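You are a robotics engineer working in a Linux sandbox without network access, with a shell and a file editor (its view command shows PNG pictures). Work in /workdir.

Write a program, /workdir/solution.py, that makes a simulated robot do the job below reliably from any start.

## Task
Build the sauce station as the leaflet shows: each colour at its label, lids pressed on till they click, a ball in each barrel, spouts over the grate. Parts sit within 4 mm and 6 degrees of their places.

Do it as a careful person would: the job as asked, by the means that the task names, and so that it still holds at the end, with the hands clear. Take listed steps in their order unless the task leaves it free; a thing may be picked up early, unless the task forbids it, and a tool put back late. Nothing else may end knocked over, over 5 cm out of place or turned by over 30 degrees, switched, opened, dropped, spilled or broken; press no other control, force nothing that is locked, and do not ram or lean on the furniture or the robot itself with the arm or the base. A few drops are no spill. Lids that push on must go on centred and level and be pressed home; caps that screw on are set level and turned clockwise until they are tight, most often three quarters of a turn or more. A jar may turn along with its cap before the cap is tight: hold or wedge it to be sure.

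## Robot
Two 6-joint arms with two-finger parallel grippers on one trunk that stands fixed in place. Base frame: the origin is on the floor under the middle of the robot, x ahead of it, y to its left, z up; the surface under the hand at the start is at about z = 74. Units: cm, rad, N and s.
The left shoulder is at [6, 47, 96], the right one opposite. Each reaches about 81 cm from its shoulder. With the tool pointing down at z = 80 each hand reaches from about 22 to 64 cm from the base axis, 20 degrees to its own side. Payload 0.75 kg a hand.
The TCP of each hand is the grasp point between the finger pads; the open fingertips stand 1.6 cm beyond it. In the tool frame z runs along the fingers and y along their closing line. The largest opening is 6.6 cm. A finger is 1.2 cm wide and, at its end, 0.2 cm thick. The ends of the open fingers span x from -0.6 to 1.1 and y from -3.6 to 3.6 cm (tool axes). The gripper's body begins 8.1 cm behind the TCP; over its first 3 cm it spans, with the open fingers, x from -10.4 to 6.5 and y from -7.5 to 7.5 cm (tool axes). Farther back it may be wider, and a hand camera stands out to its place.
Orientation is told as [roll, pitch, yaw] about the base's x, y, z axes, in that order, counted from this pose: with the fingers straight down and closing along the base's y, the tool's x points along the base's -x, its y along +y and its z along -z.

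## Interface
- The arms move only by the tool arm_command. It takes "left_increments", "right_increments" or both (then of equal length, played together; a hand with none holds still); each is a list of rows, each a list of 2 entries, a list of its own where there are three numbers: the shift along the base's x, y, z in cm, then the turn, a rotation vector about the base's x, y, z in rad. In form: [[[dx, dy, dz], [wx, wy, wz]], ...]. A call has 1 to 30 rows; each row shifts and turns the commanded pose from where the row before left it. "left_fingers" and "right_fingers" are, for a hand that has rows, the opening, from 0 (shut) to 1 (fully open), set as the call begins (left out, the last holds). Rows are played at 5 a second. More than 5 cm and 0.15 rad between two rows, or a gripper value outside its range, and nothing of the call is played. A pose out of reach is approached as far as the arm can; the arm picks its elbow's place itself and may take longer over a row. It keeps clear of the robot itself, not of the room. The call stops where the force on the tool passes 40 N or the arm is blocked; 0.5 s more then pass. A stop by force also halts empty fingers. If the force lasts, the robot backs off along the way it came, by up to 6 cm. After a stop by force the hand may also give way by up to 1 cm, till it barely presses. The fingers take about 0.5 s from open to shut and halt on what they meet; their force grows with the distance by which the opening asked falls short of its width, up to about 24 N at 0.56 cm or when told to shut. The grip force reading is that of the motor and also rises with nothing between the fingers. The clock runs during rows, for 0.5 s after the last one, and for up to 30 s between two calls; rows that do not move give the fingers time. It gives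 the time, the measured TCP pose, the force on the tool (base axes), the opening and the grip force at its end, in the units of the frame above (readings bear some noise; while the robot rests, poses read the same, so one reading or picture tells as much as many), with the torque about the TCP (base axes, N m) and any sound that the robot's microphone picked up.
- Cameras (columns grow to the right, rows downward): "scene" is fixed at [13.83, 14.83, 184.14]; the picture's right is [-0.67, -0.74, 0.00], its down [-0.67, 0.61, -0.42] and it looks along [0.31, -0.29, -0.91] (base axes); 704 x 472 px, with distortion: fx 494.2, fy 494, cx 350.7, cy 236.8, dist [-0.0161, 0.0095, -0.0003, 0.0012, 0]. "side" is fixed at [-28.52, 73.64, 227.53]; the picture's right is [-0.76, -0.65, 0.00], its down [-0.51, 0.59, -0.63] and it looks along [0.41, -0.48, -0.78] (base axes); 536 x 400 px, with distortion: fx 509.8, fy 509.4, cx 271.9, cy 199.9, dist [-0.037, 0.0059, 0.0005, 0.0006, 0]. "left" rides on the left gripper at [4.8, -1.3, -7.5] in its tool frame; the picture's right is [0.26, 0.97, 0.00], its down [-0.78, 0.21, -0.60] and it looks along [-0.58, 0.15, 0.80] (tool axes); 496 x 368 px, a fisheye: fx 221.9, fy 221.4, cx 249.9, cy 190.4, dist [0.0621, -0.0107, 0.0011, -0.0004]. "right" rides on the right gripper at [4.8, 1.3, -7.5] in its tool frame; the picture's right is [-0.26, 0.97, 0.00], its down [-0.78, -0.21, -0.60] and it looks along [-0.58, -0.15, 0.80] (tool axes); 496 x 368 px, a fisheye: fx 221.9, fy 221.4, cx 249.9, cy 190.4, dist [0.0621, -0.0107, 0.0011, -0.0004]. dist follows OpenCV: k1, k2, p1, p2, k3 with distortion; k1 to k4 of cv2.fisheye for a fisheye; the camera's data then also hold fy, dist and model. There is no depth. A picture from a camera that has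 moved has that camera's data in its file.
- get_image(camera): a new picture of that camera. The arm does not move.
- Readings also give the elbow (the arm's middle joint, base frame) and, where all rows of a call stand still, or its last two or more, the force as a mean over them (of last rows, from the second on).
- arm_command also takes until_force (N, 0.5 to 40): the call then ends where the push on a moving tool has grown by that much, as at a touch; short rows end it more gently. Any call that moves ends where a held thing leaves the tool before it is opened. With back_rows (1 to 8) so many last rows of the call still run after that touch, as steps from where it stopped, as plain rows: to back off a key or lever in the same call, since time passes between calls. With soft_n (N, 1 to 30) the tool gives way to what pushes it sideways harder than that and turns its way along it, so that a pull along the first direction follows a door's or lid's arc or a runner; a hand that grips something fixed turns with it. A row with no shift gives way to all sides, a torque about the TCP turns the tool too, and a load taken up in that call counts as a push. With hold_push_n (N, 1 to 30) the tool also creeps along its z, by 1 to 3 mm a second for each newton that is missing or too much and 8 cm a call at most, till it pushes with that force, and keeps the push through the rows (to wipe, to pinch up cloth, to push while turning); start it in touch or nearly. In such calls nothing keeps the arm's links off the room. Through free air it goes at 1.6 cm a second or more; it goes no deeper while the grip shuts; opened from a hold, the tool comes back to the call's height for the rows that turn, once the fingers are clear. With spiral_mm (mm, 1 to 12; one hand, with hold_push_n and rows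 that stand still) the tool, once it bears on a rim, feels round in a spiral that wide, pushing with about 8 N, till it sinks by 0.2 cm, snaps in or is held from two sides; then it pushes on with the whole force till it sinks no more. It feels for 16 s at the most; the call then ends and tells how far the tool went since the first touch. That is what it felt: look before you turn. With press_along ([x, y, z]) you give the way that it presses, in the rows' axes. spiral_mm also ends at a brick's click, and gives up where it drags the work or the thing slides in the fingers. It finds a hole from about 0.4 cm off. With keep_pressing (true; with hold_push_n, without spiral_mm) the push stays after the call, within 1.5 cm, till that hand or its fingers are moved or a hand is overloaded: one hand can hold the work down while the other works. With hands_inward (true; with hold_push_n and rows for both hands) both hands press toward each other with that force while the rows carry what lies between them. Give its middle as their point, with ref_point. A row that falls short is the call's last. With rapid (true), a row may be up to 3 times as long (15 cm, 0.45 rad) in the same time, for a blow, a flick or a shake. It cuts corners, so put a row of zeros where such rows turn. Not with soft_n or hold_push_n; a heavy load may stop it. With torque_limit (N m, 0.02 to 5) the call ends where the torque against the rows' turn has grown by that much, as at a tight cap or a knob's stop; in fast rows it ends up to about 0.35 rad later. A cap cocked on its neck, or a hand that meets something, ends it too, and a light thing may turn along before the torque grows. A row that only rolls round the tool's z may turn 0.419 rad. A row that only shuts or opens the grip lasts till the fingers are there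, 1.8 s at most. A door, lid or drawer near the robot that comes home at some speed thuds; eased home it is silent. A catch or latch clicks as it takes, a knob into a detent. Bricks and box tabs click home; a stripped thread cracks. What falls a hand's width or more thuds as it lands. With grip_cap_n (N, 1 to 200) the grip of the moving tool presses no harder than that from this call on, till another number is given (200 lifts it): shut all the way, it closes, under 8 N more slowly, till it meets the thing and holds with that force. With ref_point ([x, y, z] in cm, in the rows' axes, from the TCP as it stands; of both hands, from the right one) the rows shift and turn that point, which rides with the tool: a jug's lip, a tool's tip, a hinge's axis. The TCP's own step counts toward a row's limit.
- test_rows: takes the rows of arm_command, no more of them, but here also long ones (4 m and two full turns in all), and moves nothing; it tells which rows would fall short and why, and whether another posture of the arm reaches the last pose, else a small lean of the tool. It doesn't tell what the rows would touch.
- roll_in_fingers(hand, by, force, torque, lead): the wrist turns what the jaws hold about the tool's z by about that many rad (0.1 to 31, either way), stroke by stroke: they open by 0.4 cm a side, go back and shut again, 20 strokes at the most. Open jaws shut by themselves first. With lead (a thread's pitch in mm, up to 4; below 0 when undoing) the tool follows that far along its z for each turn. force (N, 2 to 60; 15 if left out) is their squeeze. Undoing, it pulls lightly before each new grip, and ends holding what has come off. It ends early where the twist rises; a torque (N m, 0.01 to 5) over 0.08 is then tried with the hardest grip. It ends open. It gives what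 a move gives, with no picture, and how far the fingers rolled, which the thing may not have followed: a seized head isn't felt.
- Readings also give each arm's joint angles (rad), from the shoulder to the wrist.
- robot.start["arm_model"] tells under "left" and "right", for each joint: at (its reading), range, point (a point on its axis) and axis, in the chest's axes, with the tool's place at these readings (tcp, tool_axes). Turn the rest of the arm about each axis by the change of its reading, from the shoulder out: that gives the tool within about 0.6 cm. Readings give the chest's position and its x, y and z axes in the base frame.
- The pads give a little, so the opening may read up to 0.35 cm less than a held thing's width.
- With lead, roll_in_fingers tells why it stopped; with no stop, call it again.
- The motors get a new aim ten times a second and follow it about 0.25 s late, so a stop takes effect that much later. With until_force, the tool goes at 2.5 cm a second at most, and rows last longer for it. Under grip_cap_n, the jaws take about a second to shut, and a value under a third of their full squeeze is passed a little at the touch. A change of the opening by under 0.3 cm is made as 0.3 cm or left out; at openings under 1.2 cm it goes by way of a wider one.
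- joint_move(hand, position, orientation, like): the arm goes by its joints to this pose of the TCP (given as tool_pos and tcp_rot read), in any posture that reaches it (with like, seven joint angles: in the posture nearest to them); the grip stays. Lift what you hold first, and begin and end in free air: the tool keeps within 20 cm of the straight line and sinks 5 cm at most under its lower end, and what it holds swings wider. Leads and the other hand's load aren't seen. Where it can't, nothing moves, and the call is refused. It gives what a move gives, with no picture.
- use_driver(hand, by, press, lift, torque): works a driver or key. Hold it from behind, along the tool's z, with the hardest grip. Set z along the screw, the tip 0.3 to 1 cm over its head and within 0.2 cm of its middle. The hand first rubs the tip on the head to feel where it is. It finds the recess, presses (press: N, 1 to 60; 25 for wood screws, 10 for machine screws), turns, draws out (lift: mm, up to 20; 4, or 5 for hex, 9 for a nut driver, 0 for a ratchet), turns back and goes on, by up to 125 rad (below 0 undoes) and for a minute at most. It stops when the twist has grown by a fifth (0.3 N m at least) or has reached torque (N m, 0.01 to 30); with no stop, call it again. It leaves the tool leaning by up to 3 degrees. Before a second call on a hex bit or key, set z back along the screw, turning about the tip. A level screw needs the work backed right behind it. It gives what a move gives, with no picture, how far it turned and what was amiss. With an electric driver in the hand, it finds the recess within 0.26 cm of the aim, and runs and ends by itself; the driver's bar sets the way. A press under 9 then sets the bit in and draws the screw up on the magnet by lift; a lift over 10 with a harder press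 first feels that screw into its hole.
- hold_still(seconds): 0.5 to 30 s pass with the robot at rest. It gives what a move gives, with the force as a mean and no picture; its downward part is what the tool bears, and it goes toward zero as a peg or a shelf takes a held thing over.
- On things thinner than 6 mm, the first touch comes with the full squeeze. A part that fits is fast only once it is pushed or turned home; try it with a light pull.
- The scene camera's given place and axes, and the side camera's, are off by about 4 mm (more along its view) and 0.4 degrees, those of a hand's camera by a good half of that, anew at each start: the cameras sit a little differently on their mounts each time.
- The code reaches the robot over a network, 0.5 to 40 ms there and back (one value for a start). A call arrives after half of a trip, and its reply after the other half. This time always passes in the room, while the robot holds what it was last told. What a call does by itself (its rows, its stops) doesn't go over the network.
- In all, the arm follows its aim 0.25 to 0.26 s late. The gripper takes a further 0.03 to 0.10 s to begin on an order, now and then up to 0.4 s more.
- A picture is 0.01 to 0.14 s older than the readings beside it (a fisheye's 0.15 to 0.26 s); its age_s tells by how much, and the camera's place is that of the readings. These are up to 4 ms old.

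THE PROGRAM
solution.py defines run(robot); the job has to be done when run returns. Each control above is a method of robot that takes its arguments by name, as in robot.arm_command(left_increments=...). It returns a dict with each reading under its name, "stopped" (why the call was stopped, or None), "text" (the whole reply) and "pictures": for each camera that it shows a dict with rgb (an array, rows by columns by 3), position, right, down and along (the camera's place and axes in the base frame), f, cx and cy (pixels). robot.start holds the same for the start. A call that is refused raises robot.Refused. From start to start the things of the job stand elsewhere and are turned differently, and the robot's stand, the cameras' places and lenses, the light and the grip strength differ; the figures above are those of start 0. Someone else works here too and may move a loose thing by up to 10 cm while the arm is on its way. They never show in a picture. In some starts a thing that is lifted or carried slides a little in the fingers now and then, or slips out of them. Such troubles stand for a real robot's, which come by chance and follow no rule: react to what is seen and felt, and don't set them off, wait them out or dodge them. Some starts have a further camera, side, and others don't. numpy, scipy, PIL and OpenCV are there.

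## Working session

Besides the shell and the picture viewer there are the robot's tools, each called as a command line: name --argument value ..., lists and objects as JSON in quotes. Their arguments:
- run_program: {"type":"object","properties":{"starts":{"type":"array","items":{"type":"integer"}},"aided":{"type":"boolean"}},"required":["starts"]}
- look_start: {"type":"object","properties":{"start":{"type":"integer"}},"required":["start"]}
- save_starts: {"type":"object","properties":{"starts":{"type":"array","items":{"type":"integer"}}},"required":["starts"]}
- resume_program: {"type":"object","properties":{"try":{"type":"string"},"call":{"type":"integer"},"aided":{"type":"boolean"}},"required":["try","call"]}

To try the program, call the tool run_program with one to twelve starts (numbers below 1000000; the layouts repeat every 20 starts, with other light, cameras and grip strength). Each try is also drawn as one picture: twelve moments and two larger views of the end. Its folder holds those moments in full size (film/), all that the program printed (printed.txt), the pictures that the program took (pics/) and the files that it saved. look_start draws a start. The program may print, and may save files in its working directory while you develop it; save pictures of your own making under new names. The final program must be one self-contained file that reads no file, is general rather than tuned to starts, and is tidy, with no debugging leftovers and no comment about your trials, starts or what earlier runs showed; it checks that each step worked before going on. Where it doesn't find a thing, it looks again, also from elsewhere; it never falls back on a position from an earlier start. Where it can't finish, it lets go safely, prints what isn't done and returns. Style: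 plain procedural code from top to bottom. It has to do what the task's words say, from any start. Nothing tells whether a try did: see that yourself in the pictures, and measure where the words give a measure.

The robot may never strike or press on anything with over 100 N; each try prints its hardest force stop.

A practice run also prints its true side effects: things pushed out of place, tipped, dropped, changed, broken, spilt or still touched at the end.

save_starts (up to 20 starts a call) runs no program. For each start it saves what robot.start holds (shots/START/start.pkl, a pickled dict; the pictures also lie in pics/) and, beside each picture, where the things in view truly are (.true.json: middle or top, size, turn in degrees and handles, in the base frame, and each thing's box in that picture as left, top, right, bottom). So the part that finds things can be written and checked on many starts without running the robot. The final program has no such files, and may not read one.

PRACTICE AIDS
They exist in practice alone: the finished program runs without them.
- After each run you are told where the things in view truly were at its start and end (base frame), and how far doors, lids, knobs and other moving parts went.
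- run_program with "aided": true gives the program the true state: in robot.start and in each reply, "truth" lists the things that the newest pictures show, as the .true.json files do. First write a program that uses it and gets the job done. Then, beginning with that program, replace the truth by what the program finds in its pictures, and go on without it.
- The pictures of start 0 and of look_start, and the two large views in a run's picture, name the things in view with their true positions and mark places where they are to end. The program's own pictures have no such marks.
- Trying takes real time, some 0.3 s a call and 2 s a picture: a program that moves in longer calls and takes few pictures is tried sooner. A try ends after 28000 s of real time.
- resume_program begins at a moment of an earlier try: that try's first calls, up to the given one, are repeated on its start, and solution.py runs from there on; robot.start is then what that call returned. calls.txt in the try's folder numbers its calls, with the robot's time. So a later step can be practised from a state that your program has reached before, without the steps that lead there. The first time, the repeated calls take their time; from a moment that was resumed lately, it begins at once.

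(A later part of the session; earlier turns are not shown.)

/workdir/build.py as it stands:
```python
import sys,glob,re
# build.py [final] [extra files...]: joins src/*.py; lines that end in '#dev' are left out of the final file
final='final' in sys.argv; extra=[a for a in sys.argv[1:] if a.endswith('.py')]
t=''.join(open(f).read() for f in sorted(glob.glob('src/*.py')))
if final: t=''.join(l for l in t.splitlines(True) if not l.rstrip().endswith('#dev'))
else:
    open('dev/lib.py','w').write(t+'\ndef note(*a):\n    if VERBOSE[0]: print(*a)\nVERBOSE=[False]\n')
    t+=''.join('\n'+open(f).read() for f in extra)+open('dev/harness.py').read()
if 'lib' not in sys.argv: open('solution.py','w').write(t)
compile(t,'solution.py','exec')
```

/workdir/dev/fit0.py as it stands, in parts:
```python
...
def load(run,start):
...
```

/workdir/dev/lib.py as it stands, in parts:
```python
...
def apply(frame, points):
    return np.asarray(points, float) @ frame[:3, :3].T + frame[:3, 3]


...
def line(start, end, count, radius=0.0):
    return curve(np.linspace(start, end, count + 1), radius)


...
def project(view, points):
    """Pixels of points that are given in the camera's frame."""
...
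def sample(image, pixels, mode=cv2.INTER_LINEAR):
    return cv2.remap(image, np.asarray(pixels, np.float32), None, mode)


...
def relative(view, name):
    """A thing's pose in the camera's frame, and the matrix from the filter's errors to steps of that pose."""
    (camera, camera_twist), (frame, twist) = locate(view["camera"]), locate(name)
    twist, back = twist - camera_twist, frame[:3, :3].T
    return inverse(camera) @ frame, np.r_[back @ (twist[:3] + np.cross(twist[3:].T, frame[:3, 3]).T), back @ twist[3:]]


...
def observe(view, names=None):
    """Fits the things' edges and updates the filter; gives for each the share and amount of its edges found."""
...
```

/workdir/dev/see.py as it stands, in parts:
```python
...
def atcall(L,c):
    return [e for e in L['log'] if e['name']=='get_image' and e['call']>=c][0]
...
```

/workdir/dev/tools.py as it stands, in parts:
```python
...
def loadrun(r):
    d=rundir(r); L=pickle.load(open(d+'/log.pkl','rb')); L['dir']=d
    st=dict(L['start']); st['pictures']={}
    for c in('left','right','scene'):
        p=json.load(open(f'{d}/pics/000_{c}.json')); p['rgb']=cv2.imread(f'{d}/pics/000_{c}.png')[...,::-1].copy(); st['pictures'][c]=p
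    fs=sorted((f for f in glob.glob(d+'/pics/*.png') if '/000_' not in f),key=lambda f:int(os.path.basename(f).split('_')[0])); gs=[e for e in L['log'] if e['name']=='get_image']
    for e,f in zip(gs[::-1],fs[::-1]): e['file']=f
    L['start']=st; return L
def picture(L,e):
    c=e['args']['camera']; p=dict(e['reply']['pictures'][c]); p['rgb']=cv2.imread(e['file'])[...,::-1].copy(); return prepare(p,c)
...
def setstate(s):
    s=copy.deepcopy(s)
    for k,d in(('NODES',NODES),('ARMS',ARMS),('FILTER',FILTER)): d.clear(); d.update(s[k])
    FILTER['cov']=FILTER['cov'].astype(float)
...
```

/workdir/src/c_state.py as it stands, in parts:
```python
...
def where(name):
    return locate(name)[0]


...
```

View /workdir/tmp/a.png

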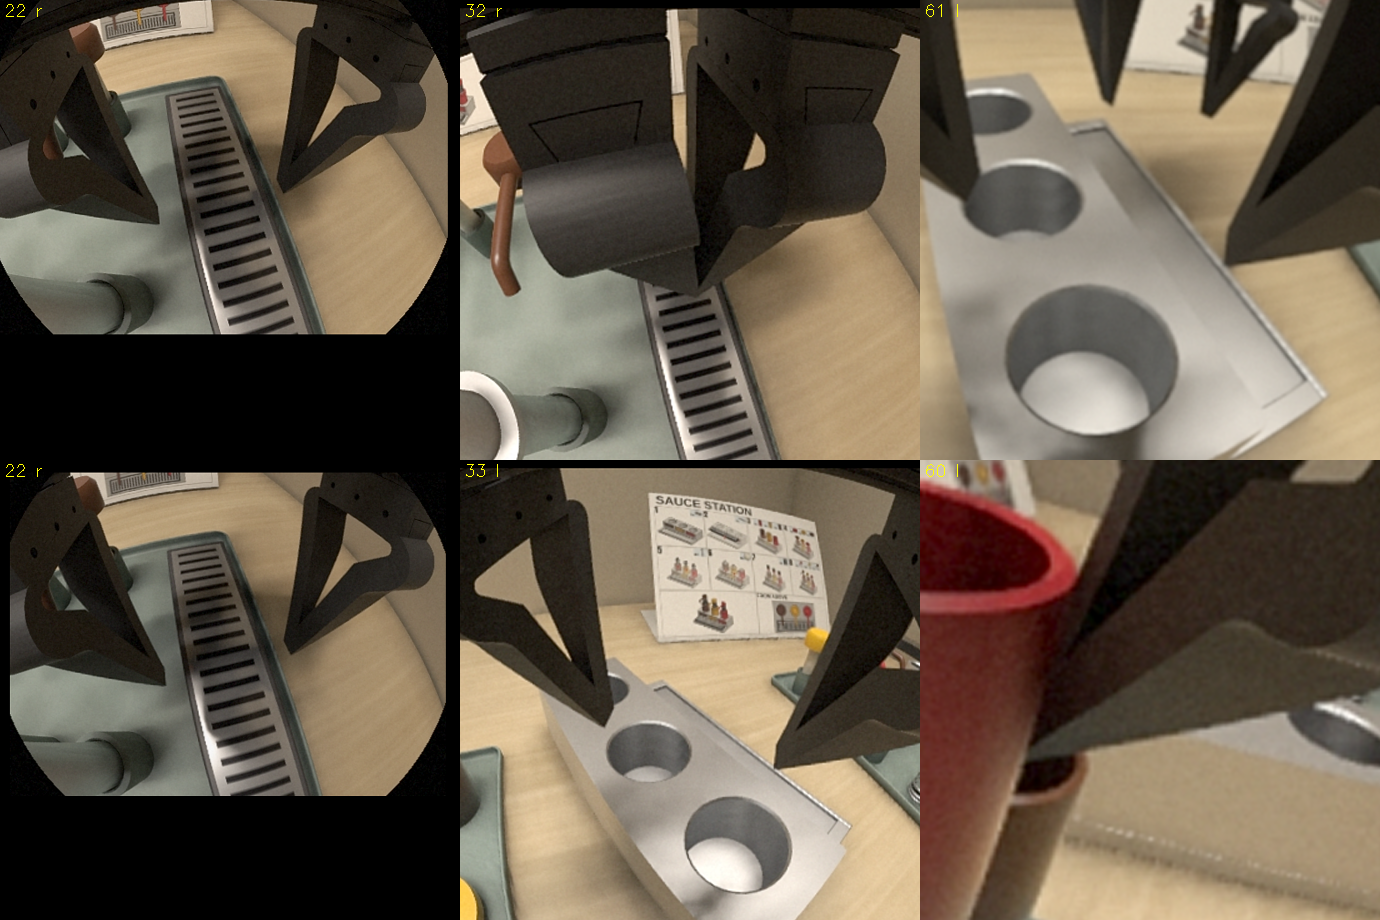

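```bash
cd /workdir && python build.py lib && cat > tmp/t1.py <<'E'
from see import *
ims=[]
for r,c in ((38,20),(58,20),(58,48),(58,49)):
    L=loadrun(r); e=atcall(L,c); setstate(e['state']); v=picture(L,e); observe(v)
    X,Y=np.meshgrid(np.arange(-13,13,.02),np.arange(-3,3,.02))
    P=np.dstack([X,Y,0*X+1.5]); px=project(v,apply(relative(v,'grate')[0],P.reshape(-1,3))).reshape(*X.shape,2)
    im=sample(v['rgb'],px,cv2.INTER_CUBIC); ims.append(im[...,::-1].copy())
    g=im[120:180].mean((0,2)); d=np.gradient(cv2.GaussianBlur(g[None],(0,0),2)[0]); x=X[0]
    from scipy.signal import find_peaks
    print(r,c,'fall',x[find_peaks(-d,height=1,distance=25)[0]]); print('rise',x[find_peaks(d,height=1,distance=25)[0]]); print(where('grate')[:3,3])
    for xx in range(-13,13): cv2.line(ims[-1],(int((xx+13)*50),0),(int((xx+13)*50),10),(0,0,255))
    for yy in range(-3,3): cv2.line(ims[-1],(0,int((yy+3)*50)),(14,int((yy+3)*50)),(0,0,255))
cv2.imwrite('tmp/a.png',np.vstack(ims))
E
./py tmp/t1.py; grep -h -A3 -i grate shots/*/pics/*.true.json | head -5; python - <<'E'
import json,glob
for f in sorted(glob.glob('/workdir/shots/*/pics/*.true.json')):
    for t in json.load(open(f))['things']:
        if 'grate' in t['name']: print(f[15:],t)
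E
```

```text
38 20 fall [-6.16 -5.16 -4.14 -3.12 -2.12 -1.1  -0.1   0.92  1.92  2.94  3.94  4.96  5.98  7.    8.02  9.   10.08 11.04 11.96]
rise [-6.74 -5.78 -4.78 -3.78 -2.76 -1.76 -0.74  0.28  1.28  2.3   3.3   4.32  5.34  6.38  7.38  8.38  9.36 10.44 11.42 12.32]
[ 40.37 -49.93  74.31]
58 20 fall [-7.14 -6.14 -5.12 -4.1  -3.08 -2.06 -1.04 -0.02  1.    2.    3.    4.02  5.    6.04  7.06  8.06  9.08 10.14 11.12 12.02]
rise [-7.34 -6.74 -5.74 -4.72 -3.72 -2.7  -1.7  -0.68  0.34  1.36  2.38  3.4   4.4   5.42  6.42  7.44  8.44  9.44 10.46 11.42 12.32]
[ 39.89 -50.33  74.37]
58 48 fall [-7.84 -6.86 -5.9  -4.9  -3.9  -2.92 -0.98 -0.02  0.94  1.9   2.88  3.86  4.82  5.82  6.76  7.8   8.72  9.74 10.66 11.54]
rise [-8.44 -7.46 -6.48 -5.52 -4.56 -3.6  -2.64 -0.68  0.32  1.3   2.28  3.26  4.22  5.2   6.18  7.1   8.12  9.06 10.08 11.02 11.88]
[ 45.92 -12.    75.71]
58 49 fall [-11.84 -10.84  -9.94  -8.92  -8.02  -7.    -6.08  -5.08  -4.16  -3.16  -2.22  -1.26  -0.28   0.64   1.64   2.58   3.56   4.48   5.5    6.44   7.34   8.38   9.34  10.3   11.16]
rise [-12.02 -11.38 -10.52  -9.6   -8.6   -7.68  -6.68  -5.76  -4.76  -3.84  -2.84  -1.92  -0.9    0.04   1.04   1.96   2.96   3.94   4.88   5.86   6.84   7.88   8.76   9.82  10.74  11.58]
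[ 45.95 -12.01  75.82]
```

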